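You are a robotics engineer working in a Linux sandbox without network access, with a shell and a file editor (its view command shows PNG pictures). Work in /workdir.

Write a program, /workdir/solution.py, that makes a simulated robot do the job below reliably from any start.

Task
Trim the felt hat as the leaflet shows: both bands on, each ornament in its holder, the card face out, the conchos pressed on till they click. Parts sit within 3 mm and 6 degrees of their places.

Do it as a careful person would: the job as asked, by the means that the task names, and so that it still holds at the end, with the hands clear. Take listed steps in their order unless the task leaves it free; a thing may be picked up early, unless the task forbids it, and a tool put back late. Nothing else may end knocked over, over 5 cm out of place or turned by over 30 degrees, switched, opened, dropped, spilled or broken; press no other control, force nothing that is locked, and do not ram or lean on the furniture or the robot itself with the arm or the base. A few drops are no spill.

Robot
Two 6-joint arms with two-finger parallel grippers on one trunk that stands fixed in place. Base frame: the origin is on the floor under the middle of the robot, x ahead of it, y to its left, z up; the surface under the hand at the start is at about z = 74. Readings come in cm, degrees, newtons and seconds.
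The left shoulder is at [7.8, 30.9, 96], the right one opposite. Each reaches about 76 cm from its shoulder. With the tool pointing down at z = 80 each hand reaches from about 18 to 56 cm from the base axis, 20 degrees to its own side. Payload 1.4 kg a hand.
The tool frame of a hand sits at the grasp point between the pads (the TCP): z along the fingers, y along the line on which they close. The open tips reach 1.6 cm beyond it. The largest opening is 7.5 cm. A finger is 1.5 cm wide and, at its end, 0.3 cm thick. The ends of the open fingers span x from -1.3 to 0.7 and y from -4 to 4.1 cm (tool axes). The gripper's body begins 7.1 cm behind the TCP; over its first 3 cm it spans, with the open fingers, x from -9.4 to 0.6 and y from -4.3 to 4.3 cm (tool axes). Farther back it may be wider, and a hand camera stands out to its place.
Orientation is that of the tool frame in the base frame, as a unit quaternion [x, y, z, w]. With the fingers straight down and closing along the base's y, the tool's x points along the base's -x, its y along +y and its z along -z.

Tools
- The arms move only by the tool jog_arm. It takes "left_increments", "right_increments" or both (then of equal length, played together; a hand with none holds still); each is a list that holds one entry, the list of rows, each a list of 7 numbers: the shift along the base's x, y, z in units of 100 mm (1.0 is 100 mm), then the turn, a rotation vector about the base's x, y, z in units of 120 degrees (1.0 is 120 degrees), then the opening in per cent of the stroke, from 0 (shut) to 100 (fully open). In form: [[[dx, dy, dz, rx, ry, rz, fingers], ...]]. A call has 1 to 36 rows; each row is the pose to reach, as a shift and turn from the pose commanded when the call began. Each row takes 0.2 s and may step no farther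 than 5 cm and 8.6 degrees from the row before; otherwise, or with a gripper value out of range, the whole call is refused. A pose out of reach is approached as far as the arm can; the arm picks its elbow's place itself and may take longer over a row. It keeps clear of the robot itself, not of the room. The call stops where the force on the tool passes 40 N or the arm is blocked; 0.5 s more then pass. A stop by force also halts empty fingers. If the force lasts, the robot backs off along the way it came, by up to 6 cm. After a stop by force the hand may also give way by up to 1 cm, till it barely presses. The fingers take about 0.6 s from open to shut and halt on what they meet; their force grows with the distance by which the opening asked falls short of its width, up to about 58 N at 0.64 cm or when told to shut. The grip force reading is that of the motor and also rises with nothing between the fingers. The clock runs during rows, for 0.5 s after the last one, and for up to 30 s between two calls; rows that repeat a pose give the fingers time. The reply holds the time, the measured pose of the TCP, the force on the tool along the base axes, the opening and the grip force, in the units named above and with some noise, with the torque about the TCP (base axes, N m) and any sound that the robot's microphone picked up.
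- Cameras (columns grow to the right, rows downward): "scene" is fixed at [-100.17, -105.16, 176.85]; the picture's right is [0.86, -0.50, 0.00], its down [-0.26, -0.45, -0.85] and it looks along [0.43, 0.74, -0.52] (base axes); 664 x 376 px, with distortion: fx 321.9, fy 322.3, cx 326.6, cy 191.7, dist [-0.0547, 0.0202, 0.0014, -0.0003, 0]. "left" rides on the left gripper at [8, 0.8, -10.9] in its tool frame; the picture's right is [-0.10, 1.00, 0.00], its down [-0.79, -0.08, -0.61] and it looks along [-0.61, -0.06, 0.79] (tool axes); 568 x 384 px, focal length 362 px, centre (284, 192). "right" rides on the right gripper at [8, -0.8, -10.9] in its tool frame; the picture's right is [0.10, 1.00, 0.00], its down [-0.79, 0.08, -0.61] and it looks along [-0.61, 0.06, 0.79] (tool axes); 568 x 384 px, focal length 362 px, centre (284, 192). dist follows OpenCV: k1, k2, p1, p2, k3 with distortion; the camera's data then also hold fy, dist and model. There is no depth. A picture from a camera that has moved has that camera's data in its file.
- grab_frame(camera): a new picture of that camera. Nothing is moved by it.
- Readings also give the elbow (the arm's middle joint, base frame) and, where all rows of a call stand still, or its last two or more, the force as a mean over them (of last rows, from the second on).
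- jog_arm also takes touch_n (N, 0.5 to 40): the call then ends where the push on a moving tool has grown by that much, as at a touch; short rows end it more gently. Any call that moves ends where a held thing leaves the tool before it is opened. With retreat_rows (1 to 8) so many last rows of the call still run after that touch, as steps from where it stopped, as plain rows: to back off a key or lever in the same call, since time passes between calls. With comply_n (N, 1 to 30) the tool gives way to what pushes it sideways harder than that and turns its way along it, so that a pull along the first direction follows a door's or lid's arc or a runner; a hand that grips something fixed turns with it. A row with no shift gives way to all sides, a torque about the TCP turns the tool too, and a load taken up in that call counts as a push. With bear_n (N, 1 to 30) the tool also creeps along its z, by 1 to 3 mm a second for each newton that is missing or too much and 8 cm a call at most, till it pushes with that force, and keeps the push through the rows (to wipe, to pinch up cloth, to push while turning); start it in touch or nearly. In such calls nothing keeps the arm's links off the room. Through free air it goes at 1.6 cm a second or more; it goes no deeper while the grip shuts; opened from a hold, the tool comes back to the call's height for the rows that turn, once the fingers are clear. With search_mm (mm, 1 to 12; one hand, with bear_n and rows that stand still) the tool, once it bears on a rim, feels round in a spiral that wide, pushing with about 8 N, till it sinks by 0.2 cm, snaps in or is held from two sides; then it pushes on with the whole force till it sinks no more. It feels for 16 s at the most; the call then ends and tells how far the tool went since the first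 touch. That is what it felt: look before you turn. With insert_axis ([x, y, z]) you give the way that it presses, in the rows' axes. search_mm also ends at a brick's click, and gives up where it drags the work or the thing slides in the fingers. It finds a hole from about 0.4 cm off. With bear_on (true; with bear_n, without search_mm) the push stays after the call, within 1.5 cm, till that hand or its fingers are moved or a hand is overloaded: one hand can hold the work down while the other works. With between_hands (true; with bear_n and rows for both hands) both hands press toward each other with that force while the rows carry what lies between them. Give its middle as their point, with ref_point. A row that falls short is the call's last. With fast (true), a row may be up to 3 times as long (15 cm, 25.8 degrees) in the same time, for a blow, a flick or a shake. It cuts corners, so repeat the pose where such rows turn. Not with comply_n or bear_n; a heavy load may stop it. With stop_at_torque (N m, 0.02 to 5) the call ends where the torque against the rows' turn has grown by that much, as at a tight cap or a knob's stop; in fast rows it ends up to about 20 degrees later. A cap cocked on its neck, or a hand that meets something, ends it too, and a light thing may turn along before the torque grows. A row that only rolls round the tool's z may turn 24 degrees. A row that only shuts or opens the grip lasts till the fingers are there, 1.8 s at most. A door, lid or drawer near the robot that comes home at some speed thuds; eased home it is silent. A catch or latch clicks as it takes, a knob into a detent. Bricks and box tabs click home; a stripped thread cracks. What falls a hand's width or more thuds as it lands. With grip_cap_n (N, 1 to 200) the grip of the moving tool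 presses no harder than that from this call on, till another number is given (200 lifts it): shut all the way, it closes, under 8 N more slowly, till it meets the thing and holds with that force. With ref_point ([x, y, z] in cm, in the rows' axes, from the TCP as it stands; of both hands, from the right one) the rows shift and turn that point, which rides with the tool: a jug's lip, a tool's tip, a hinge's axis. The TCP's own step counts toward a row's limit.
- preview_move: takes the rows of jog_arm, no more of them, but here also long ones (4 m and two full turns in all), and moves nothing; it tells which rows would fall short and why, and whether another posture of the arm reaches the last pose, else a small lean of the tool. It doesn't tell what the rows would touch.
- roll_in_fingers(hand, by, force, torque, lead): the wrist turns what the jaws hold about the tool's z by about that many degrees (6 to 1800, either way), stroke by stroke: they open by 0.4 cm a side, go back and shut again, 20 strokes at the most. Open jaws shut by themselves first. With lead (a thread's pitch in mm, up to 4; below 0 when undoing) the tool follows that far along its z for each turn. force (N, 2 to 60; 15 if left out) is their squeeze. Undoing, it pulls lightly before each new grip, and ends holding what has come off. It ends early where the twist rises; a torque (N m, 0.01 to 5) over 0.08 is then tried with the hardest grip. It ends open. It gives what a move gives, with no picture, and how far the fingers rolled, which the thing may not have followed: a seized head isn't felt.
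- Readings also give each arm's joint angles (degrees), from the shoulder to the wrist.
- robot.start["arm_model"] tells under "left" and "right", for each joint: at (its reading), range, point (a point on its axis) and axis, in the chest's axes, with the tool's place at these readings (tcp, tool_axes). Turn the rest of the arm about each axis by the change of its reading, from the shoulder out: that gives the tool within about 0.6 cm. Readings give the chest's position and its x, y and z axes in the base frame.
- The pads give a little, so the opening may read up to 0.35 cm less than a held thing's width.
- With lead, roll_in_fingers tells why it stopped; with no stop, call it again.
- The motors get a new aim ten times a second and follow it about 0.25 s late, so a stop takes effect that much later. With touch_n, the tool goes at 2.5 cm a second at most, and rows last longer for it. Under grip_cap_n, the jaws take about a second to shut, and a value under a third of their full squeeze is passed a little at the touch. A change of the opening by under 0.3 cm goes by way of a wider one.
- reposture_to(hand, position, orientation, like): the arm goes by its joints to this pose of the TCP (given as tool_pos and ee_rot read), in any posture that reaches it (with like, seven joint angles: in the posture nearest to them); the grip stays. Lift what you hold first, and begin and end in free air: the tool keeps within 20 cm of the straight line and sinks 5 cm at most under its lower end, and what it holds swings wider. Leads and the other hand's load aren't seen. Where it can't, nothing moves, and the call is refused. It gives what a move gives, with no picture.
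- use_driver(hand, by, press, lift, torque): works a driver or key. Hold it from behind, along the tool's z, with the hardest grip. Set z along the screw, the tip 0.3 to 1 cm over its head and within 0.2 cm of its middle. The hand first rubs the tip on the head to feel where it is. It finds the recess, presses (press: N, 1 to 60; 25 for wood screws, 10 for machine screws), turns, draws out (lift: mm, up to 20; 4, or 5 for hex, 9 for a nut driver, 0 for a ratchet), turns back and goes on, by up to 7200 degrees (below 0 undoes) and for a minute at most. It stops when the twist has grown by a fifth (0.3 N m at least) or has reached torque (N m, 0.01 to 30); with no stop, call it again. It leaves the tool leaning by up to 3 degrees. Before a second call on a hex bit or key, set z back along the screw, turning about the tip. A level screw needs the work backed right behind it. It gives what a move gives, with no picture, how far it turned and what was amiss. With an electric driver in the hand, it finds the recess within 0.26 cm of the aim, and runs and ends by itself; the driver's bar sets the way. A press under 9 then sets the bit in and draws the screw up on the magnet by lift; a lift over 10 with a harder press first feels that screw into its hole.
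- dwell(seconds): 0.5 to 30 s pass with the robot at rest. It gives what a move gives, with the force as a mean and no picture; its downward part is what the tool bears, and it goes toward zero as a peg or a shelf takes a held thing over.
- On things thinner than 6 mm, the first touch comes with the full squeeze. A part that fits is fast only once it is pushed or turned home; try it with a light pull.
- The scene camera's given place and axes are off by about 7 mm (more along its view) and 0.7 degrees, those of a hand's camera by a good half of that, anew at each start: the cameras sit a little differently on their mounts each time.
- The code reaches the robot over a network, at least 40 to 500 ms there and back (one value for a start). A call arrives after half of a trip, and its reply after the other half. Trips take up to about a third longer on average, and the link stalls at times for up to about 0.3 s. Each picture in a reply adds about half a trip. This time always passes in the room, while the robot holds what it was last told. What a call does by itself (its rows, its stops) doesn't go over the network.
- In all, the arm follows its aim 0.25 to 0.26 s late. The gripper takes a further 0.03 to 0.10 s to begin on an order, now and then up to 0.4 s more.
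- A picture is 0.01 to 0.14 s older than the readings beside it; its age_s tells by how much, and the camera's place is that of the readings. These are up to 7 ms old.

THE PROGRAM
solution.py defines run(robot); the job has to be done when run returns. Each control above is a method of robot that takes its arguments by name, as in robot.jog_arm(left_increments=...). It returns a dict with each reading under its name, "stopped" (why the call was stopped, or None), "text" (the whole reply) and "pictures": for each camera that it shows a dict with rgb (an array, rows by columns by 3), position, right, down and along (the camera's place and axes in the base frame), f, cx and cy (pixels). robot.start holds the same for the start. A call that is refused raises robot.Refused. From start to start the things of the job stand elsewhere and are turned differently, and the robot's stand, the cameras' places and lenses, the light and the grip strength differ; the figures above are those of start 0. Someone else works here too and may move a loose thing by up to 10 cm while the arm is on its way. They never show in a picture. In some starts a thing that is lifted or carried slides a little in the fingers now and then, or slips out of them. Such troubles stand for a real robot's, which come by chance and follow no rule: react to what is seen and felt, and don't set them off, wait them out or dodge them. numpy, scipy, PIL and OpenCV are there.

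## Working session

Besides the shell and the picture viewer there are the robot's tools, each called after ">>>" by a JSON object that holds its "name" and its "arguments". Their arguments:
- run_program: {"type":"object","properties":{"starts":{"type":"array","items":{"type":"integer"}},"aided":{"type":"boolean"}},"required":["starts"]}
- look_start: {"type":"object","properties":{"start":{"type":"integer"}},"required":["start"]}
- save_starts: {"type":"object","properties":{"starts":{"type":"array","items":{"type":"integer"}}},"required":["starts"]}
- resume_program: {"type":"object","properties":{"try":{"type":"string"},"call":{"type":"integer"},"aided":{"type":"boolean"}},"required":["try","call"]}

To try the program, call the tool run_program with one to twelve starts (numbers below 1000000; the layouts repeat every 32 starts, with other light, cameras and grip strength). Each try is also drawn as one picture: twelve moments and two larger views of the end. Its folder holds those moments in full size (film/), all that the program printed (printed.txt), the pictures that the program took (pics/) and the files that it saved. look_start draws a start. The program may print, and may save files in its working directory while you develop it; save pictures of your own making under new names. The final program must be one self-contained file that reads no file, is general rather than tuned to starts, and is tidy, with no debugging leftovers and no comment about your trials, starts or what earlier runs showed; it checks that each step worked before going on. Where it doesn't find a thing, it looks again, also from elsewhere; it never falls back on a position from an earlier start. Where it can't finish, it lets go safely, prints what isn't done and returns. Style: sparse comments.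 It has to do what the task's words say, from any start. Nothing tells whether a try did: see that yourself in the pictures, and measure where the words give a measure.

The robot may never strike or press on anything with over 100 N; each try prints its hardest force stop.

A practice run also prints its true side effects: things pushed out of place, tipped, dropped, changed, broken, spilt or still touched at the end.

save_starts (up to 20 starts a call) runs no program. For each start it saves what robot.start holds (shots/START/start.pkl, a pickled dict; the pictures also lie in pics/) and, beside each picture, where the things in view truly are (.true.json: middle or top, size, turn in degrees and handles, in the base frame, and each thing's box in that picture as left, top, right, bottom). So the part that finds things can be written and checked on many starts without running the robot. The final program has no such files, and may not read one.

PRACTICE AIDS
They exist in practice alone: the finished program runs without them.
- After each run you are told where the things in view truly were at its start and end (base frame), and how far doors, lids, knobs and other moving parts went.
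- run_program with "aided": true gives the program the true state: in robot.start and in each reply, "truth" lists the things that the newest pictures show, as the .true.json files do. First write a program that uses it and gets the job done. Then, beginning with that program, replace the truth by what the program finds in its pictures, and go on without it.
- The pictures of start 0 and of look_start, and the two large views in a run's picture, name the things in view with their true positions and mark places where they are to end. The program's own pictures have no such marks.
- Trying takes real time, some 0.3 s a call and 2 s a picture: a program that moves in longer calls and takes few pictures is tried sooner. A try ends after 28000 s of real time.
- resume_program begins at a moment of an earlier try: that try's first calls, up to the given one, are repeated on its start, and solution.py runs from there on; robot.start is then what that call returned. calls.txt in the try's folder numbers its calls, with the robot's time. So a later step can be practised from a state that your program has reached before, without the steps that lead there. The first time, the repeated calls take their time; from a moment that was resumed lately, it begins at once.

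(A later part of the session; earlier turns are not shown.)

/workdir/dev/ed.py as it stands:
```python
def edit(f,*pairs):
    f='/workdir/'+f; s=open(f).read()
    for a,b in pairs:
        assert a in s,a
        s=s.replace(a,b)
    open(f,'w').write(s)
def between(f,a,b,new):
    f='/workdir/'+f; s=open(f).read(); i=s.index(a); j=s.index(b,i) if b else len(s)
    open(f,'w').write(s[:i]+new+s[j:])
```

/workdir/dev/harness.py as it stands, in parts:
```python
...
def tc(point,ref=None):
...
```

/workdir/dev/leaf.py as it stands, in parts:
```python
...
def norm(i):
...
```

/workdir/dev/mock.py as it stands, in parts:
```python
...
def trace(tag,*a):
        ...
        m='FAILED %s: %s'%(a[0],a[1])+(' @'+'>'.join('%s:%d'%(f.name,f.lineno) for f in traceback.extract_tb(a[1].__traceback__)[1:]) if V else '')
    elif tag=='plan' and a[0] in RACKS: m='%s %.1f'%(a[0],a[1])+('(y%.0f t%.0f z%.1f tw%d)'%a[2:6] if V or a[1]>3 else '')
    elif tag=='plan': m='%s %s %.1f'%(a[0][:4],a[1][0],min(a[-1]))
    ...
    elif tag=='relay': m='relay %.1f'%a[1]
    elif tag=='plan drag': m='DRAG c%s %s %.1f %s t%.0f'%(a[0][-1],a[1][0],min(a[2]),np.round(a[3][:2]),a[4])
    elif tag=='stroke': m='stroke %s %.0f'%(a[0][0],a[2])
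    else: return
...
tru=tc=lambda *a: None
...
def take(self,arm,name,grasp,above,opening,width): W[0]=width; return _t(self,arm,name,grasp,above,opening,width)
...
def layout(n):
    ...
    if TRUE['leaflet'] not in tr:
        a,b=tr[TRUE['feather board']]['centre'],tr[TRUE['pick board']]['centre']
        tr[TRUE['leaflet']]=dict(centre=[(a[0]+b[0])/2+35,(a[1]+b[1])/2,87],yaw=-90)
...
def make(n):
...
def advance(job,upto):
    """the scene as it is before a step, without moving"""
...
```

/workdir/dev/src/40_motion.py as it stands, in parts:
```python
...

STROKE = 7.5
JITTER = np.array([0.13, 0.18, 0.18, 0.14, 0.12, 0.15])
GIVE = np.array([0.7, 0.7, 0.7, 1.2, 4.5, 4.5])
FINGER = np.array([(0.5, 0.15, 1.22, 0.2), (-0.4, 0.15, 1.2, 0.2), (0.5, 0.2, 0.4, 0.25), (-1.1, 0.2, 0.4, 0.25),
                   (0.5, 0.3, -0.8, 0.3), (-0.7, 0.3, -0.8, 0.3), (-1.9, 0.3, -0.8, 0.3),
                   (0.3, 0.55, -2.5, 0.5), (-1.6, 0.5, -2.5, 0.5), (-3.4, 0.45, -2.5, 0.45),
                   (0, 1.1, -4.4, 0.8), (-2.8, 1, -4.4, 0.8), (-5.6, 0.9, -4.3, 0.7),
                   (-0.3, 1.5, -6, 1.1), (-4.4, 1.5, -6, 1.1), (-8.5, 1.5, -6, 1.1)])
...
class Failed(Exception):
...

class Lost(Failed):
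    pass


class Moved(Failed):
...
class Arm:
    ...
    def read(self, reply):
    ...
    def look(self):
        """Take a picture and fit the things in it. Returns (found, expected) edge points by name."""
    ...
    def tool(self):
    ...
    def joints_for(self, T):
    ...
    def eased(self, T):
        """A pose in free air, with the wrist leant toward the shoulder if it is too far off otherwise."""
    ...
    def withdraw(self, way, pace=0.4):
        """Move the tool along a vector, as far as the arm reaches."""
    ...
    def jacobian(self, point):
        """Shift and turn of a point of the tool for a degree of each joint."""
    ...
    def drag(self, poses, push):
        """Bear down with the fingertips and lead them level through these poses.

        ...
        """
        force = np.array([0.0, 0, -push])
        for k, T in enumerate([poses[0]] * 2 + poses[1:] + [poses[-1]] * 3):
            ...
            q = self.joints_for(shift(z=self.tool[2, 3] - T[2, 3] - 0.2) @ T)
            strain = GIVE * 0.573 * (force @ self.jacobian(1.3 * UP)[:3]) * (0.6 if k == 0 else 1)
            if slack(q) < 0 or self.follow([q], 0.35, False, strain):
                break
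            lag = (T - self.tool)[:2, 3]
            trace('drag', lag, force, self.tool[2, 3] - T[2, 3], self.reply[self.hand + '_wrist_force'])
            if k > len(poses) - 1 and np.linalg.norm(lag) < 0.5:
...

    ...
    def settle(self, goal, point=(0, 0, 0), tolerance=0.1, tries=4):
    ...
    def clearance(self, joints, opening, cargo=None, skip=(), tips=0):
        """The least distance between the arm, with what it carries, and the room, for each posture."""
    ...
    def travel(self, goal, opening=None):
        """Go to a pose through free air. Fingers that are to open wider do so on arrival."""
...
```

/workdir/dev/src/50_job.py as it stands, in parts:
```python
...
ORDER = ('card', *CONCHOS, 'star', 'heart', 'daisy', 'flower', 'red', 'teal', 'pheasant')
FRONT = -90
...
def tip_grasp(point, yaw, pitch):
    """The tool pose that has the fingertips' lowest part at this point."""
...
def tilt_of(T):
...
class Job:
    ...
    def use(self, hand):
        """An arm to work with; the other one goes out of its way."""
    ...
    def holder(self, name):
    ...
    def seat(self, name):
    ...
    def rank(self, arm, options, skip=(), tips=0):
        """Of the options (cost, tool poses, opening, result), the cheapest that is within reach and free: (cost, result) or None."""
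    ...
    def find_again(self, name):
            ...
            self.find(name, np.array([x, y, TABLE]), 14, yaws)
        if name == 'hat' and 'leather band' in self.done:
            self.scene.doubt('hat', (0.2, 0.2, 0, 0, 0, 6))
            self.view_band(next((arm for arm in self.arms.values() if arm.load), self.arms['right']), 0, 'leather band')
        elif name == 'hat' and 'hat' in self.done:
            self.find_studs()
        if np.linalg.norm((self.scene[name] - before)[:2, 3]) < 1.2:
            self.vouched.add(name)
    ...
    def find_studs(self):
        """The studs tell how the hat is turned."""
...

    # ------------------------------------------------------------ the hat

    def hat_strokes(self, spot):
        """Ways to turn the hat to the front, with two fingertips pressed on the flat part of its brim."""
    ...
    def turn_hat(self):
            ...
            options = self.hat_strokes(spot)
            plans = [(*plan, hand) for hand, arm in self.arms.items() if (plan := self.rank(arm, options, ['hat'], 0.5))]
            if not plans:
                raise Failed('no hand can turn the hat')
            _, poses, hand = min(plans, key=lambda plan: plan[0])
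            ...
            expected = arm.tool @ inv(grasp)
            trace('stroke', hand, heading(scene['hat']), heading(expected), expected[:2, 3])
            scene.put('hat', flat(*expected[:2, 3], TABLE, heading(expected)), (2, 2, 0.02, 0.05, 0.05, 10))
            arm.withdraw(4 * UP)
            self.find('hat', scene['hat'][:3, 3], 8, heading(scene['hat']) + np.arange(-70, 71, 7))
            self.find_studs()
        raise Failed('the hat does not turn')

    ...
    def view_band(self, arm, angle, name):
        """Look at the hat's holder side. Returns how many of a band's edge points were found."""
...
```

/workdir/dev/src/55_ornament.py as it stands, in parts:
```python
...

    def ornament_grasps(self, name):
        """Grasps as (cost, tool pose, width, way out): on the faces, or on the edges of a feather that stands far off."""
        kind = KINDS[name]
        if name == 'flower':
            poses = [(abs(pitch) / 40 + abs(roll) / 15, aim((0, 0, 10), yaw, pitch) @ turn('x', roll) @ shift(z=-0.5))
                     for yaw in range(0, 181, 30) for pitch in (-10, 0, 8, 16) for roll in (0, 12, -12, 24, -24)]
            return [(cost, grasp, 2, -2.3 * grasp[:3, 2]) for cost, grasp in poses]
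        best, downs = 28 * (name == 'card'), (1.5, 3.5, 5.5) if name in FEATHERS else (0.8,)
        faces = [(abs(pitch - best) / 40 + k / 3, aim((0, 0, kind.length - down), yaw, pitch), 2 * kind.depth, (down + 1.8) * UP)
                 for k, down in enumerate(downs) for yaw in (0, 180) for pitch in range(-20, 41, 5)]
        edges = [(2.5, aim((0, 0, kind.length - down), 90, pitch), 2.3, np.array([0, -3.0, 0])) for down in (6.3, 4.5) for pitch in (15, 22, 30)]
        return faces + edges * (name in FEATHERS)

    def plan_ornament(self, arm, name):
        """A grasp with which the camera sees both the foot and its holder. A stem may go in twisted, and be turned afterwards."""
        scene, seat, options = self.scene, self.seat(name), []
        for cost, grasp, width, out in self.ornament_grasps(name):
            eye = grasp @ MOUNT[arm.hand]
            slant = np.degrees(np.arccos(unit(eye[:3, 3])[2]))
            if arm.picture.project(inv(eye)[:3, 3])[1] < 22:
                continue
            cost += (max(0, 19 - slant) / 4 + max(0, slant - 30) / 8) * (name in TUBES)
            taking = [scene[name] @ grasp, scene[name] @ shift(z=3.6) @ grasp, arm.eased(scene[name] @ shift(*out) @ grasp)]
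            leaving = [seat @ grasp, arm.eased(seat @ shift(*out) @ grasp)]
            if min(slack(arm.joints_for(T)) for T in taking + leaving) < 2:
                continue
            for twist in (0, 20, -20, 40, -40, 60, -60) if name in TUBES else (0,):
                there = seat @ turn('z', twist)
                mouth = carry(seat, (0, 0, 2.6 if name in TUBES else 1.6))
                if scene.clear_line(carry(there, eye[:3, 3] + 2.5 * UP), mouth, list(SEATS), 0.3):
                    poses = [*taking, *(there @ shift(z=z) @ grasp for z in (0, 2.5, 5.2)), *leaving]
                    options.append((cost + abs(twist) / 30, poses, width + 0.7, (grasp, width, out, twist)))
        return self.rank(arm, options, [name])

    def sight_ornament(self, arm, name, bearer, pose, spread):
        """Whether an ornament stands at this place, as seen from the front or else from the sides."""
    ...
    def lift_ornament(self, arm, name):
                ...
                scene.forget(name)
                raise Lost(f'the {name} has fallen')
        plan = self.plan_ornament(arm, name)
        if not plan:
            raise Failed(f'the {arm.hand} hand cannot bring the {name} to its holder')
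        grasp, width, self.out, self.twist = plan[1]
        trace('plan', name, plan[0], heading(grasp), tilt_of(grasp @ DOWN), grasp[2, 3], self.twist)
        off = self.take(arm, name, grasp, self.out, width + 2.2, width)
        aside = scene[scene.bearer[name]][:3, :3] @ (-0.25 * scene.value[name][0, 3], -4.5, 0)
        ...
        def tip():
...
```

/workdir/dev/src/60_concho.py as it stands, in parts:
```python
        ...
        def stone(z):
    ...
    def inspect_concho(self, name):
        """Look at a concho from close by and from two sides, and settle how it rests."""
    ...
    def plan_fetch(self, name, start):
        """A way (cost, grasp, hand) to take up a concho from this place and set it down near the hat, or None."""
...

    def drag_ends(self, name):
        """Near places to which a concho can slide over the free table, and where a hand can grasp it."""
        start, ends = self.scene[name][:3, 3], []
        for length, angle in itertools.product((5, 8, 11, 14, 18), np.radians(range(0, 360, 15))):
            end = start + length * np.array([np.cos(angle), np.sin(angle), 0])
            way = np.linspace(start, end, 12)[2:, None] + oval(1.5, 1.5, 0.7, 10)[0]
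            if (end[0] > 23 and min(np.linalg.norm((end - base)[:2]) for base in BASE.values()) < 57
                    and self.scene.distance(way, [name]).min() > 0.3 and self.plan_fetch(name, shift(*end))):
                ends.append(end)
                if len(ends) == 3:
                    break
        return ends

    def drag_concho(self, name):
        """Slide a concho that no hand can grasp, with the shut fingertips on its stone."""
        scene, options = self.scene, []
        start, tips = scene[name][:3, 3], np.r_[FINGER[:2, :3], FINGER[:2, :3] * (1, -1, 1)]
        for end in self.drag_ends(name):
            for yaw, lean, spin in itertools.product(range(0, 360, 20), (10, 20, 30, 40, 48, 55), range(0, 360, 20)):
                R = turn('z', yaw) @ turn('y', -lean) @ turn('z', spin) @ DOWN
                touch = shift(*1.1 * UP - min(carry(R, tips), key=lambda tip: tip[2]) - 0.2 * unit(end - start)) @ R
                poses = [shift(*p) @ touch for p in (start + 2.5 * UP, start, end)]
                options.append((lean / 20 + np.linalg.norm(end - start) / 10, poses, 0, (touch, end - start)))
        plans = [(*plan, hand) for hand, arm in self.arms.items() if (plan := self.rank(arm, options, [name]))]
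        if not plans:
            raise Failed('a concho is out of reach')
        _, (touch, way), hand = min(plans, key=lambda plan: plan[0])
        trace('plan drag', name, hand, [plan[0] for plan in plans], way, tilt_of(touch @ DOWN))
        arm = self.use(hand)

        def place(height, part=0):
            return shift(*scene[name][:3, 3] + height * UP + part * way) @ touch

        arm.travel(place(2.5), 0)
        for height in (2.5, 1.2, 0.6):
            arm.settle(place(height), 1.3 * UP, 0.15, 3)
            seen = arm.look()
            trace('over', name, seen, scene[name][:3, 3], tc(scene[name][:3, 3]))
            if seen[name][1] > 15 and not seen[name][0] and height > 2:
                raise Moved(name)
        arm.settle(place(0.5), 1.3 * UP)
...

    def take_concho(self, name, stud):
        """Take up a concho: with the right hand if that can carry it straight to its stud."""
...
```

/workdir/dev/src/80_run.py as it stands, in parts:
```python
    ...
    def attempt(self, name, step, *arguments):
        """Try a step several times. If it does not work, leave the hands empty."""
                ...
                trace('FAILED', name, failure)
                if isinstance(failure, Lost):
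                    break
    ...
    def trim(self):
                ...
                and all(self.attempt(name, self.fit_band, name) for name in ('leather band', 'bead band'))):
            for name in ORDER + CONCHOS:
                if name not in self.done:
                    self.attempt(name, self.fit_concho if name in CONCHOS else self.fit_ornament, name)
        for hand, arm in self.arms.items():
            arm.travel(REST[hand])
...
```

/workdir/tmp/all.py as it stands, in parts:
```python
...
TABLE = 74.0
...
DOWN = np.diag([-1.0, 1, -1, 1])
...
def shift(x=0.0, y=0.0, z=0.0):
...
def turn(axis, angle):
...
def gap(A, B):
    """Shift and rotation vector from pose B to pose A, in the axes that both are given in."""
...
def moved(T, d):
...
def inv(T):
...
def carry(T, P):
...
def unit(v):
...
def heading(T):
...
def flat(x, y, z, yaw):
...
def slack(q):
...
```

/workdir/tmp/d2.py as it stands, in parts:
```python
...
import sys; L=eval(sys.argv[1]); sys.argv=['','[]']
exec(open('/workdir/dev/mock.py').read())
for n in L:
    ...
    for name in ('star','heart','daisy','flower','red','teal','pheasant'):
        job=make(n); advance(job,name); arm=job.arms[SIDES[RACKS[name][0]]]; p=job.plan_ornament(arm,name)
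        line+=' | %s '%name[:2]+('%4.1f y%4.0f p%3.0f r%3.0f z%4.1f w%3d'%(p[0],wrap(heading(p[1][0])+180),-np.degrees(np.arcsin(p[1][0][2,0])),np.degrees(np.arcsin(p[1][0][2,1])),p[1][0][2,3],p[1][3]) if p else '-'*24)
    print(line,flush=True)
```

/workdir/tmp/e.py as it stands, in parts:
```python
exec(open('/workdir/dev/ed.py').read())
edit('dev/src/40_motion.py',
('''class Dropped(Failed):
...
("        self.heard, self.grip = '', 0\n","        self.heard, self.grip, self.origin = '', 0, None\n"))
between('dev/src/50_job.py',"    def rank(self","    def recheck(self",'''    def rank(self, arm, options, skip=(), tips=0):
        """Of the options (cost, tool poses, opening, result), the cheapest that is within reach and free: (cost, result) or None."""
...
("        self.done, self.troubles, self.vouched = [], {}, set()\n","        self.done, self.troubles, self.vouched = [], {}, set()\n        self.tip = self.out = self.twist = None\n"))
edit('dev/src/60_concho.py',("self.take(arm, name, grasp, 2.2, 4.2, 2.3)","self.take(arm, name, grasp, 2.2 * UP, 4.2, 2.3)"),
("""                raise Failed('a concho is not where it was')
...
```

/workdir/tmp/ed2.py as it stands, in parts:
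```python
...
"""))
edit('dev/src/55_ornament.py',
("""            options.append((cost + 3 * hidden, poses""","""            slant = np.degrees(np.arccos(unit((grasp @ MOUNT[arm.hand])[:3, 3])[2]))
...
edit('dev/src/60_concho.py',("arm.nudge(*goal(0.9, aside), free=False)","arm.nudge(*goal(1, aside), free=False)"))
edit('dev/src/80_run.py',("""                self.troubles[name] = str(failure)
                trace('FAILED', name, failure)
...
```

```bash
cd /workdir; python3 - <<'E'
exec(open('dev/ed.py').read())
between('dev/src/40_motion.py',"        force = np.array([0.0, 0, -push])","            strain = GIVE",'''        force, last = np.array([0.0, 0, -push]), poses[0]
        for k, T in enumerate([poses[0]] * 2 + poses[1:] + [poses[-1]] * 3):
            if k == 2:
                force[:2] = 0.6 * push * unit(carry(T - last, TIPS)[:2])
            q, last = self.joints_for(shift(z=carry(self.tool - last, TIPS)[2] - 0.2) @ T), T
''')
edit('dev/src/40_motion.py',("self.jacobian(1.3 * UP)","self.jacobian(TIPS)"),("lag = (T - self.tool)[:2, 3]","lag = carry(T - self.tool, TIPS)[:2]"),
 ("trace('drag', lag, force, self.tool[2, 3] - T[2, 3]","trace('drag', lag, force, carry(self.tool - T, TIPS)[2]"),
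 ("STROKE = 7.5\n","STROKE = 7.5\nTIPS = 1.3 * UP\n"),("[4] * 6","[3.4] * 6"),
 ('''class Lost(Failed):
    pass
''','''class Hopeless(Failed):
    """A failure that another try would not mend."""
'''))
between('dev/src/60_concho.py',"    def drag_ends(","    def take_concho(",'''    def drag_ends(self, name):
        """Near places to which a concho can slide over the free table, and where a hand can grasp it."""
        start, ends = self.scene[name][:3, 3] * (1, 1, 0) + TABLE * UP, []
        for length, angle in itertools.product((5, 8, 11, 14, 18), np.radians(range(0, 360, 15))):
            end = start + length * np.array([np.cos(angle), np.sin(angle), 0])
            way = np.linspace(start, end, 12)[2:, None] + oval(1.5, 1.5, 0.7, 10)[0]
            if (end[0] > 23 and min(np.linalg.norm((end - base)[:2]) for base in BASE.values()) < 57
                    and self.scene.distance(way, [name]).min() > 0.3 and self.plan_fetch(name, shift(*end))):
                ends.append(end)
                if len(ends) == 4:
                    break
        return ends

    def drag_concho(self, name):
        """Slide a concho that no hand can grasp, with the shut fingertips on its stone. The hand may rise as it draws in."""
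        scene, options = self.scene, []
        start, tips = carry(scene[name], UP), np.r_[FINGER[:2, :3], FINGER[:2, :3] * (1, -1, 1)]

        def stroke(way, yaw, leans, spin, parts):
            for part in parts:
                R = turn('z', yaw) @ turn('y', -np.interp(part, (0, 1), leans)) @ turn('z', spin) @ DOWN
                yield shift(*0.1 * UP - min(carry(R, tips), key=lambda tip: tip[2]) + part * way - 0.2 * unit(way)) @ R

        def over(T, height=0):
            return shift(*carry(scene[name], UP) + height * UP) @ T

        ways = [end + UP - start for end in self.drag_ends(name)]
        for hand, arm in self.arms.items():
            strokes = []
            for yaw, lean, spin in itertools.product(range(0, 360, 15), (0, 12, 24, 34, 42, 48, 54), range(0, 360, 20)):
                if ways and slack(arm.joints_for(over(next(stroke(ways[0], yaw, (lean, lean), spin, (0,)))))) > 2:
                    for way, leans in itertools.product(ways, ((lean, lean), (lean, 0.4 * lean))):
                        poses = list(stroke(way, yaw, leans, spin, (0, 0.5, 1)))
                        strokes.append((lean / 20 + np.linalg.norm(way) / 10, [over(poses[0], 2), *map(over, poses)], 0, (way, yaw, leans, spin)))
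            if plan := self.rank(arm, strokes, [name]):
                options.append((*plan, hand))
        if not options:
            raise Hopeless('a concho is out of reach')
        cost, plan, hand = min(options, key=lambda option: option[0])
        trace('plan drag', name, hand, [cost], plan[0], plan[2][0], plan[1:])
        arm, poses = self.use(hand), list(stroke(*plan, np.linspace(0, 1, int(np.linalg.norm(plan[0]) / 1.6) + 2)))
        arm.travel(over(poses[0], 2), 0)
        for height in (2, 1.2, 0.6):
            arm.settle(over(poses[0], height), TIPS, 0.15, 3)
            seen = arm.look()
            trace('over', name, seen, scene[name][:3, 3], tc(scene[name][:3, 3]))
            if seen[name][1] > 15 and not seen[name][0] and height == 2:
                raise Moved(name)
        arm.settle(over(poses[0], 0.5), TIPS)
        arm.drag([over(T) for T in poses], 4)
        scene.put(name, shift(*carry(arm.tool, TIPS)[:2], TABLE))
        arm.withdraw(4 * UP)
        self.inspect_concho(name)

''')
edit('dev/src/55_ornament.py',("raise Lost(","raise Hopeless("),("raise Failed(f'the {arm.hand} hand cannot","raise Hopeless(f'the {arm.hand} hand cannot"))
edit('dev/src/80_run.py',("isinstance(failure, Lost)","isinstance(failure, Hopeless)"),
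('''            for name in ORDER + CONCHOS:
''','''            for name in ORDER + CONCHOS:
                if name == 'flower':
                    self.attempt('hat', self.draw_hat_in)
'''))
edit('dev/src/50_job.py',('''        if name == 'hat' and 'leather band' in self.done:
            self.scene.doubt('hat', (0.2, 0.2, 0, 0, 0, 6))
            self.view_band(next((arm for arm in self.arms.values() if arm.load), self.arms['right']), 0, 'leather band')
        elif name == 'hat' and 'hat' in self.done:
            self.find_studs()
''','''        if name == 'hat' and 'hat' in self.done:
            self.find_hat_front()
'''),
('''    # ------------------------------------------------------------ the hat
''','''    def find_hat_front(self):
        if 'leather band' not in self.done:
            return self.find_studs()
        self.scene.doubt('hat', (0.2, 0.2, 0, 0, 0, 6))
        self.view_band(next((arm for arm in self.arms.values() if arm.load), self.arms['right']), 0, 'leather band')

    # ------------------------------------------------------------ the hat
'''))
between('dev/src/50_job.py',"    def hat_strokes(","            plans = [(*plan, hand) for hand, arm in self.arms.items() if (plan := self.rank(arm, options, ['hat']",'''    def hat_strokes(self, left):
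        """Ways to shift and turn the hat by this much or by a part of it, with two fingertips pressed on the flat of its brim."""
        hat, options = self.scene['hat'], []
        size = abs(left[5]) + 6 * np.linalg.norm(left[:3])
        for part in {min(1, most / size) for most in (100, 65, 45, 30, 15)}:
            for angle, way in itertools.product((-30, -10, 10, 30, 150, 165, 180, 195, 210), (90, -90)):
                x, y = 13.55 * np.cos(np.radians(angle)), 12.2 * np.sin(np.radians(angle))
                pull = np.dot(left[:3], hat[:3, :3] @ unit(np.array([x, y, 0])))
                for pitch in (0, 20):
                    grasp = tip_grasp((x, y, curl(y)), angle + way, pitch)
                    poses = [moved(hat, left * k) @ grasp for k in np.linspace(0, part, int(size * part / 10) + 3)]
                    options.append((pitch / 30 - size * part / 15 - pull / 4, [*poses[::2], poses[-1], shift(z=4) @ poses[0]], 3.4, poses))
        return options

    def turn_hat(self):
        """Turn the hat on the spot till its holder side is toward the robot."""
        self.find_studs()
        self.move_hat(self.scene['hat'][:3, 3])

    def draw_hat_in(self):
        """Bring the hat to a near free place if the left hand would have to stretch for the holders."""
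        scene, hat = self.scene, self.scene['hat']
        shifts = np.array([(x, y, 0) for x in range(-10, 1) for y in range(7)])
        brims = carry(hat, oval(16.4, 15, 0.7, 40)[0]) + shifts[:, None]
        free = scene.distance(brims, [name for name in scene.bearer if 'hat' in scene.chain(name)]).min(1) > 0.3
        stretch = np.linalg.norm((self.seat('red')[:3, 3] + shifts - BASE['left'])[:, :2], axis=1)
        best = np.argmin(np.maximum(stretch, 49) + 0.4 * np.linalg.norm(shifts, axis=1) + 99 * (~free & shifts.any(1)))
        self.move_hat(hat[:3, 3] + shifts[best])

    def move_hat(self, spot):
        scene = self.scene
        for _ in range(8):
            left = gap(flat(*spot, FRONT), scene['hat'])
            if abs(left[5]) < 9 and np.linalg.norm(left[:3]) < 2.9:
                return
            options = self.hat_strokes(left)
''')
edit('dev/src/50_job.py',('''heading(scene['hat']) + np.arange(-70, 71, 7))
            self.find_studs()
        raise Failed('the hat does not turn')''','''heading(scene['hat']) + np.arange(-70, 71, 7))
            self.find_hat_front()
        raise Failed('the hat does not follow the fingers')'''),("raise Failed('no hand can turn the hat')","raise Hopeless('no hand can move the hat')"),
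("trace('stroke', hand, heading(scene['hat']), heading(expected), expected[:2, 3])","trace('stroke', hand, heading(scene['hat']), heading(expected), expected[:2, 3], tru('hat'))"))
edit('dev/mock.py',("m='stroke %s %.0f'%(a[0][0],a[2])","m='stroke %s %.0f %s'%(a[0][0],a[2],np.round(a[3]))"),("np.round(a[3][:2]),a[4])","np.round(a[3][:2]),a[4])+str(a[5])"))
E
export OMP_NUM_THREADS=1; time (timeout 560 python3 dev/mock.py '1,20,9' > tmp/o1 & timeout 560 python3 dev/mock.py '25,24,21,10' > tmp/o2; wait); cat tmp/o1 tmp/o2
```

```text
1 clock 890 cpu 29 | leat l 0.9, bead r 0.8, card 2.9, FAILED concho 1: a concho is out of reach, DRAG c2 l 5.8 [-14.   0.] t48(330, (48, 19.200000000000003), 300), c2 l 3.2 t38, relay 0.0, DRAG c3 l 2.9 [-10.  -6.] t34(345, (34, 13.600000000000001), 280), c3 l 4.2 t38, relay 0.6, star 1.5, heart 0.0, daisy 0.7, flower 0.4, red 3.2(y180 t0 z11.7 tw-20), teal 1.9, pheasant 1.8
20 clock 845 cpu 17 | stroke r -90 [ 43. -21.], leat r 0.1, bead r 0.8, card 4.0(y-0 t10 z5.2 tw0), c1 l 0.0 t0, relay 0.8, c2 r 3.1 t38, relay 1.0, c3 r 0.0 t0, star 8.6(y180 t35 z7.0 tw0), heart 3.6(y180 t15 z6.6 tw0), daisy 7.5(y180 t25 z6.9 tw20), stroke r -90 [ 41. -17.], flower 1.8, red 1.6, FAILED teal: the left hand cannot bring the teal to its holder, pheasant 1.8
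9 clock 859 cpu 54 | leat r 1.4, bead r 0.8, card 3.7(y-0 t15 z5.2 tw0), c1 l 0.0 t0, relay 0.9, c2 l 0.0 t0, relay 0.0, DRAG c3 r 3.9 [6. 6.] t24(165, (24, 24), 280), c3 r 0.6 t0, star 0.4, heart 0.0, daisy 0.1, flower 0.0, red 0.1, teal 0.1, pheasant 0.2
25 clock 842 cpu 19 | leat r 0.8, bead r 0.8, card 3.6(y-0 t20 z5.2 tw0), c1 r 0.8 t10, DRAG c2 l 2.9 [-8.  8.] t34(345, (34, 13.600000000000001), 100), c2 l 3.0 t38, relay 0.0, c3 r 0.0 t0, star 6.4(y-0 t10 z7.0 tw0), heart 1.8, daisy 5.2(y180 t20 z6.9 tw20), flower 0.7, red 1.6, teal 2.5, pheasant 2.2
24 clock 660 cpu 8 | leat r 0.0, bead r 0.8, card 3.8(y-0 t10 z5.2 tw0), star 5.9(y180 t30 z7.0 tw0), heart 0.7, daisy 4.3(y180 t15 z6.9 tw20), stroke r -90 [ 44. -15.], flower 0.4, red 0.8, teal 8.5(y-90 t15 z9.8 tw0), pheasant 1.7
21 clock 954 cpu 17 | stroke r -90 [45. -8.], leat l 0.8, bead r 0.8, card 2.9, c1 l 0.0 t0, relay 0.8, c2 l 8.2 t38, relay 0.0, c3 l 2.2 t20, relay 0.0, star 3.4(y180 t15 z7.0 tw0), heart 0.0, daisy 1.4, flower 0.2, red 0.4, teal 1.7, pheasant 1.4
10 clock 847 cpu 18 | leat r 1.1, bead r 0.8, card 3.8(y-0 t10 z5.2 tw0), c1 l 0.0 t0, relay 1.4, c2 l 0.0 t0, relay 0.0, c3 r 4.5 t20, star 0.8, heart 0.4, daisy 0.1, flower 0.0, red 0.1, teal 0.1, pheasant 0.1
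real	1m42.119s
user	2m45.139s
sys	0m0.333s
```

```bash
cd /workdir; python3 - <<'E'
exec(open('dev/ed.py').read())
between('dev/src/55_ornament.py',"    def ornament_grasps(","    def sight_ornament(",'''    def ornament_grasps(self, name):
        """Grasps as (cost, tool pose, way out): on the faces, or from any side round the flower's ball."""
        kind = KINDS[name]
        if name == 'flower':
            poses = [(abs(pitch) / 40 + abs(roll) / 15, aim((0, 0, 10), yaw, pitch) @ turn('x', roll) @ shift(z=-0.5))
                     for yaw in range(0, 181, 30) for pitch in (-10, 0, 8, 16) for roll in (0, 12, -12, 24, -24)]
            return [(cost, grasp, -2.3 * grasp[:3, 2]) for cost, grasp in poses]
        best, downs = 28 * (name == 'card'), (1.5, 3.5, 5.5) if name in FEATHERS else (0.8,)
        return [(abs(pitch - best) / 40 + k / 3, aim((0, 0, kind.length - down), yaw, pitch), (down + 1.8) * UP)
                for k, down in enumerate(downs) for yaw in (0, 180) for pitch in range(-20, 41, 5)]

    def plan_ornament(self, arm, name):
        """A grasp with which the camera sees both the foot and its holder.

        A round stem may be spun in its rack by the closing fingers; it may also go in twisted, and be turned afterwards.
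        """
        scene, seat, options = self.scene, self.seat(name), []
        spins, twists = ((0, 25, -25), (0, 20, -20, 40, -40, 60, -60)) if name in TUBES else ((0,), (0,))
        for (cost, grasp, out), spin in itertools.product(self.ornament_grasps(name), spins):
            eye, rack = grasp @ MOUNT[arm.hand], scene[name] @ turn('z', spin)
            slant = np.degrees(np.arccos(unit(eye[:3, 3])[2]))
            cost += (max(0, 19 - slant) / 4 + max(0, slant - 30) / 8 + abs(spin) / 12) * (name in TUBES)
            taking = [rack @ grasp, rack @ shift(z=3.6) @ grasp, arm.eased(rack @ shift(*out) @ grasp)]
            leaving = [seat @ grasp, arm.eased(seat @ shift(*out) @ grasp)]
            if arm.picture.project(inv(eye)[:3, 3])[1] < 22 or min(slack(arm.joints_for(T)) for T in taking + leaving) < 2:
                continue
            for twist in twists:
                there = seat @ turn('z', twist)
                mouth = carry(seat, (0, 0, 2.6 if name in TUBES else 1.6))
                if scene.clear_line(carry(there, eye[:3, 3] + 2.5 * UP), mouth, list(SEATS), 0.3):
                    poses = [*taking, *(there @ shift(z=z) @ grasp for z in (0, 2.5, 5.2)), *leaving]
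                    options.append((cost + abs(twist) / 30, poses, 2 * KINDS[name].depth + 0.7, (grasp, out, twist, spin)))
        return self.rank(arm, options, [name])

''')
edit('dev/src/55_ornament.py',('''        grasp, width, self.out, self.twist = plan[1]
''','''        (grasp, self.out, self.twist, spin), width = plan[1], 2 * KINDS[name].depth
'''),("grasp[2, 3], self.twist)","grasp[2, 3], self.twist, spin)"),
("self.take(arm, name, grasp, self.out, width + 2.2, width)","self.take(arm, name, turn('z', spin) @ grasp, carry(turn('z', spin), self.out), width + 2.2 + abs(spin) / 30, width)"))
edit('dev/mock.py',("tw%d)'%a[2:6]","tw%d sp%d)'%a[2:7]"))
edit('tmp/d2.py',("w%3d'","w%3d s%d'"),("p[1][3]) if p","p[1][2],p[1][3]) if p"),("job=make(n); advance(job,name);","job=make(n); advance(job,name); name in FEATHERS or name=='flower' and 0; (name in FEATHERS or name=='flower') and job.draw_hat_in();"))
E
export OMP_NUM_THREADS=1; time (timeout 500 python3 tmp/d2.py '0,1,12,18,20,21' > tmp/o1 & timeout 500 python3 tmp/d2.py '22,24,25,26,27' > tmp/o2; wait); sort -n tmp/o1 tmp/o2 | sed 's/  */ /g;s/ r -\?0//g;s/ w 0//g;s/ s0//g'
```

```text
 0 | st 3.6 y 0 p 15 z 7.0 | he 0.4 y 0 p -0 z 6.6 | da 0.9 y 0 p 5 z 6.9 w 20 | fl 1.2 y 30 p 16 z10.5 | re 0.7 y 0 p 15 z11.7 | te 2.0 y 0 p 15 z10.8 | ph 1.4 y 0 p 10 z12.1
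 1 | st 1.5 y 0 p 10 z 7.0 | he 0.0 y 0 p -0 z 6.6 | da 0.7 y 0 p -0 z 6.9 w 20 | fl 0.4 y 30 p 16 z10.5 | re 3.2 y 0 p -0 z11.7 w-20 | te 1.9 y-180 p -0 z10.8 | ph 1.8 y-180 p -0 z10.1
12 | st 2.7 y 0 p 15 z 7.0 | he 0.0 y 0 p -0 z 6.6 | da 1.0 y 0 p 5 z 6.9 w 20 | fl 0.4 y 30 p 16 z10.5 | re 1.3 y 0 p 10 z11.7 | te 1.2 y 0 p 10 z12.8 | ph 1.2 y-180 p -0 z12.1
18 | st 2.9 y 0 p 15 z 7.0 | he 0.0 y 0 p -0 z 6.6 | da 0.8 y 0 p 5 z 6.9 w 20 | fl 2.5 y 0 p 16 r 12 z10.5 | re 2.7 y 0 p 15 z11.7 w 20 | te 2.1 y 0 p 15 z10.8 | ph 3.4 y 0 p 20 z10.1
20 | st 7.7 y 0 p 30 z 7.0 s25 | he 3.6 y 0 p 15 z 6.6 | da 7.2 y 0 p 20 z 6.9 w 20 s25 | fl 1.8 y 90 p 16 z10.5 | re 1.6 y 0 p 15 z11.7 | te 7.3 y 0 p 25 z 8.8 s25 | ph 2.5 y-180 p -5 z10.1
21 | st 3.3 y 0 p -5 z 7.0 s-25 | he 0.0 y 0 p -0 z 6.6 | da 1.4 y 0 p 5 z 6.9 w 20 | fl 0.2 y 120 p 8 z10.5 | re 0.4 y 0 p 5 z11.7 | te 1.7 y-180 p -0 z12.8 | ph 1.4 y-180 p -0 z12.1
22 | st 6.5 y 0 p 30 z 7.0 | he 1.5 y 0 p 5 z 6.6 | da 5.1 y 0 p 20 z 6.9 w 20 | fl 1.3 y 0 p 16 r 12 z10.5 | re 1.8 y 0 p 15 z11.7 w 20 | te 2.7 y-180 p -5 z10.8 | ph 2.1 y-180 p -5 z10.1
24 | st 5.9 y 0 p 30 z 7.0 | he 0.7 y 0 p 5 z 6.6 | da 4.3 y 0 p 15 z 6.9 w 20 | fl 0.4 y 30 p 16 z10.5 | re 0.8 y 0 p 15 z11.7 | te 7.0 y 0 p 20 z 8.8 s25 | ph 1.7 y-180 p -0 z12.1
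25 | st 6.4 y 0 p 20 z 7.0 s25 | he 1.8 y 0 p 5 z 6.6 | da 4.4 y 0 p -5 z 6.9 s-25 | fl 0.7 y 30 p 16 z10.5 | re 1.6 y 0 p 15 z11.7 | te 2.5 y-180 p -5 z10.8 | ph 2.2 y-180 p -5 z10.1
26 | st 4.8 y 0 p 25 z 7.0 | he 0.1 y 0 p -0 z 6.6 | da 2.5 y 0 p 10 z 6.9 w 20 | fl 1.3 y 0 p 16 r 12 z10.5 | re 1.8 y 0 p 15 z11.7 w 20 | te 2.8 y-180 p -5 z10.8 | ph 2.1 y-180 p -5 z10.1
27 | st 2.9 y 0 p 15 z 7.0 | he 0.0 y 0 p -0 z 6.6 | da 0.8 y 0 p 5 z 6.9 w 20 | fl 2.2 y 0 p 16 r 12 z10.5 | re 3.7 y 0 p 20 z 9.7 | te 2.6 y 0 p 15 z10.8 w 20 | ph 2.8 y-180 p -5 z10.1
real	0m41.598s
user	1m14.311s
sys	0m0.406s
```

```bash
cd /workdir; cat tmp/t2.py; cat dev/held.py; cat > tmp/d3.py <<'E'
__name__='x'
import sys; sys.argv=['','[]']
exec(open('/workdir/dev/mock.py').read())
job=make(1); advance(job,'concho 1'); sc=job.scene; name='concho 1'
print(sc[name][:3,3],tilt_of(sc[name]),carry(inv(sc['feather board']),sc[name][:3,3]))
print(job.drag_ends(name))
for m in ('red','teal','pheasant','flower'): sc.put(m,SEATS[m][1],LYING,SEATS[m][0])
print(job.plan_fetch(name,sc[name]), job.drag_ends(name))
arm=job.arms['left']
for pitch in (0,10,20,30,38,-10,-20,-30):
    r=[]
    for yaw in range(0,360,15):
        g=tip_grasp((0,0,.2),yaw,pitch); J=[arm.joints_for(sc[name]@shift(z=z)@g) for z in (0,4.2)]
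        if min(map(slack,J))>2: r.append((yaw,arm.clearance(J,3.9,None,[name],.55).round(1).tolist()))
    print(pitch,r)
E
OMP_NUM_THREADS=1 timeout 300 python3 tmp/d3.py
```

```text
exec(open('/workdir/dev/held.py').read().split("if __name__")[0])
H=pickle.load(open(sys.argv[3] if len(sys.argv)>3 else '/workdir/tmp/held25.pkl','rb')); names=sys.argv[1].split(','); rows=[]
for key,g in itertools.groupby(H,key=lambda s:(s['run'],s['name'])):
    if key[1] not in names: continue
    ims=[]; tip=None
    for s in list(g)[:5]:
        sc,p=revive(s); name=s['name']
        if tip is None:
            held=sc.value[name]; spread = (0.1, 0.1, 0.1, 2, 2, 2.5) if name=='flower' else (0.12, 0.04, 0.1, 0.7, 2, 0.6)
            tip=Tip(sc,name,p,held,spread,p.hand,inv(held)[:3,3]); u=tip.pixel
            eye=sc.eye(name,p.hand)[:3,3]; print(key,'half %.1f len %.1f angle %.0f'%(tip.half,tip.length,np.degrees(np.arccos(unit(eye)[2]))))
        else: tip.update(p)
        k=4; M=tip.score(p)
        I=cv2.resize(s['data']['rgb'],None,fx=k,fy=k,interpolation=cv2.INTER_CUBIC); txt=''
        one=tip.pixels.reshape(-1,2)[(np.exp(8*M)*tip.slipped).argmax()]
        for v,col in ((one,(255,0,255)),(tip.jacobian(p)[0],(0,255,0))):
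            c=np.rint((v+.5)*k-.5).astype(int); d=1 if col[0] else -1
            cv2.line(I,(c[0]+d*8,c[1]),(c[0]+d*30,c[1]),col,1); cv2.line(I,(c[0],c[1]-(8 if d>0 else 20)),(c[0],c[1]-(20 if d>0 else 32)),col,1)
        txt='%.1f'%M.ravel()[tip.belief.argmax()]
        I=cv2.getRectSubPix(I,(150,200),tuple(map(float,(u+.5+(0,6))*k-.5)))
        cv2.putText(I,'%s %d '%(key[0][9:],s['n'])+txt,(3,195),0,.42,(0,255,0),1); ims.append(I)
    rows+=ims+[0*ims[0]]*(5-len(ims))
tile(rows,10,'/workdir/tmp/%s.png'%sys.argv[2])
exec(open('/workdir/dev/load.py').read())
# cache of in-hand looks
def held_shots(runs,names):
    out=[]
    for run in runs:
        S,L=shots(run)
        for s in S:
            sc=s['sc']
            for n in names:
                if sc.bearer.get(n)==s['hand']:
                    out.append(dict(run=run,n=s['n'],name=n,hand=s['hand'],data=s['data'],q=s['q'],opening=s['opening'],scene=s['scene'],tr=s['tr'],counts=s['counts']))
    return out
def revive(s):
    sc=Scene(); sc.__dict__.update({k:v.copy() for k,v in s['scene'].items()}); sc.cov=sc.cov.astype(float)
    return sc,Picture(s['hand'],s['data'],s['q'],s['opening'])
if __name__=='__main__':
    H=held_shots(sys.argv[2:],list(RACKS)); pickle.dump(H,open(sys.argv[1],'wb')); print(len(H))
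[58.18 21.14 74.49] 25.000000000000004 [ 2.01 15.61  0.49]
[]
None []
0 []
10 []
20 []
30 []
38 []
-10 []
-20 []
-30 []
```

```bash
cd /workdir; python3 - <<'E'
exec(open('dev/ed.py').read())
edit('dev/src/60_concho.py',("way = np.linspace(start, end, 12)[2:, None] + oval(1.5, 1.5, 0.7, 10)[0]","way = np.linspace(start + 3 * unit(end - start), end, 10)[:, None] + oval(1.5, 1.5, 0.7, 10)[0]"))
E
export OMP_NUM_THREADS=1; (timeout 560 python3 dev/mock.py '1,' > tmp/o1 &  (timeout 300 python3 tmp/t2.py red,teal,pheasant a tmp/held28.pkl > tmp/o2 2>&1); wait); cat tmp/o1; tail -3 tmp/o2; python3 -c "
import cv2; print(cv2.imread('/workdir/tmp/a.png').shape)"
```

```text
1 clock 992 cpu 63 | leat l 0.9, bead r 0.8, card 2.9, DRAG c1 l 6.8 [2. 4.] t24(315, (24, 24), 40), c1 l 3.4 t38, relay 0.8, DRAG c2 l 5.8 [-14.   0.] t48(330, (48, 19.200000000000003), 300), c2 l 3.2 t38, relay 0.0, DRAG c3 l 3.8 [-10.   6.] t42(315, (42, 16.8), 320), c3 l 2.6 t30, relay 0.6, star 1.5, heart 0.0, daisy 0.7, flower 0.4, red 3.2(y180 t0 z11.7 tw-20 sp0), teal 1.9, pheasant 1.8
('028_start49', 'red') half 3.1 len 25.9 angle 22
('028_start49', 'teal') half 2.9 len 20.5 angle 19
('028_start49', 'pheasant') half 2.8 len 18.7 angle 18
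(1800, 1500, 3)
```

View /workdir/tmp/a.png

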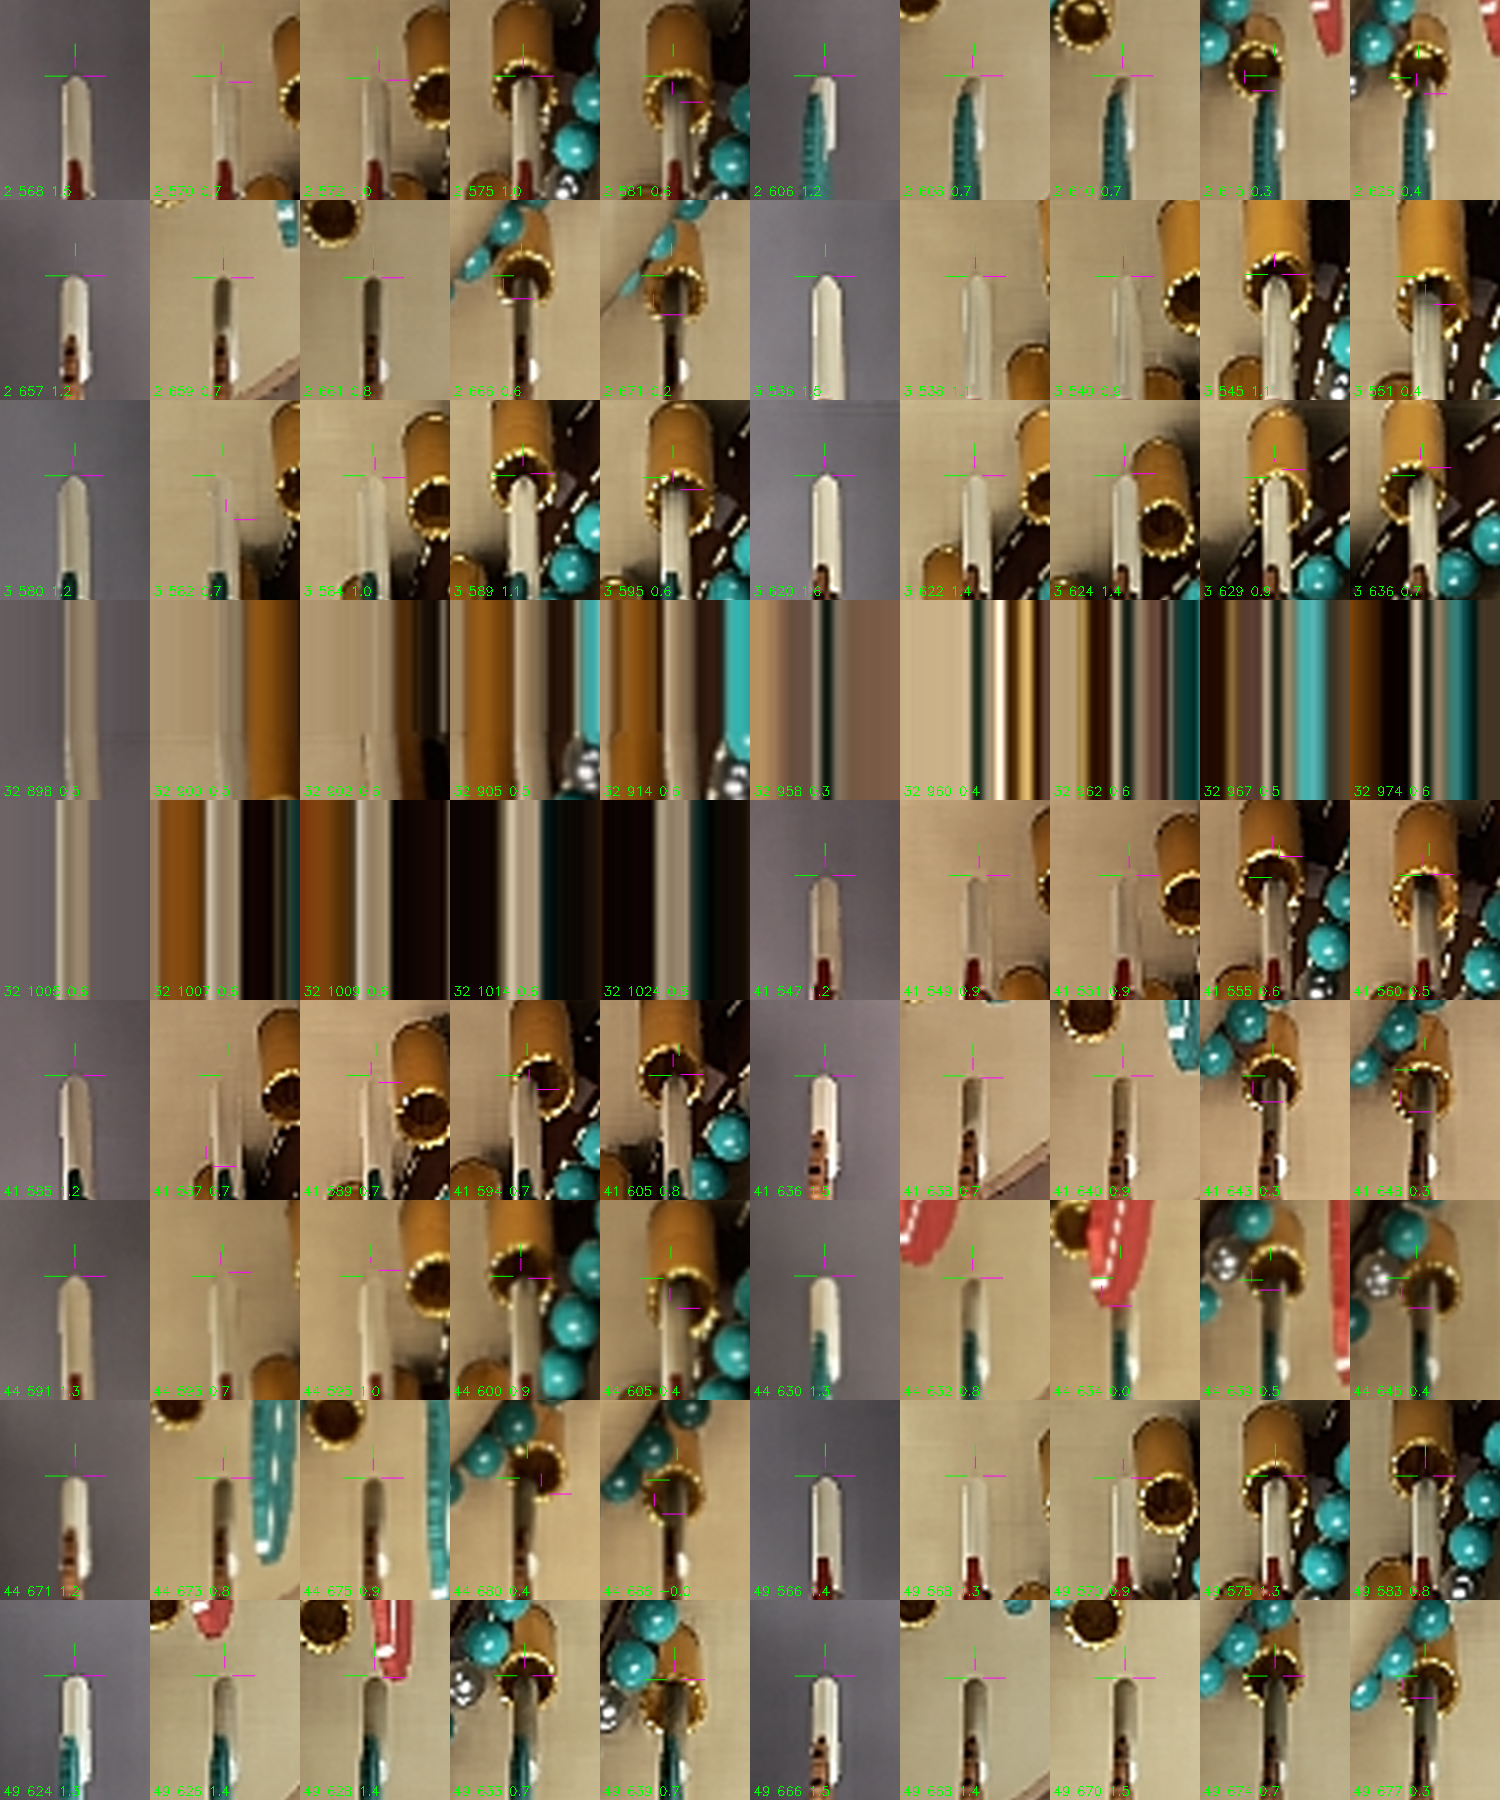

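```bash
cd /workdir; export OMP_NUM_THREADS=1; sed -i 's/for s in list(g)\[:5\]/for s in list(g)[:3]/; s/\*(5-len(ims))/*(3-len(ims))/; s/tile(rows,10,/tile(rows,12,/; s/(150,200)/(110,150)/; s/(3,195)/(3,145)/' tmp/t2.py; timeout 300 python3 tmp/t2.py star,heart,daisy,flower a tmp/held28.pkl > tmp/o2 2>&1; tail -1 tmp/o2
```

```text
('028_start57', 'daisy') half 4.1 len 94.5 angle 40
```

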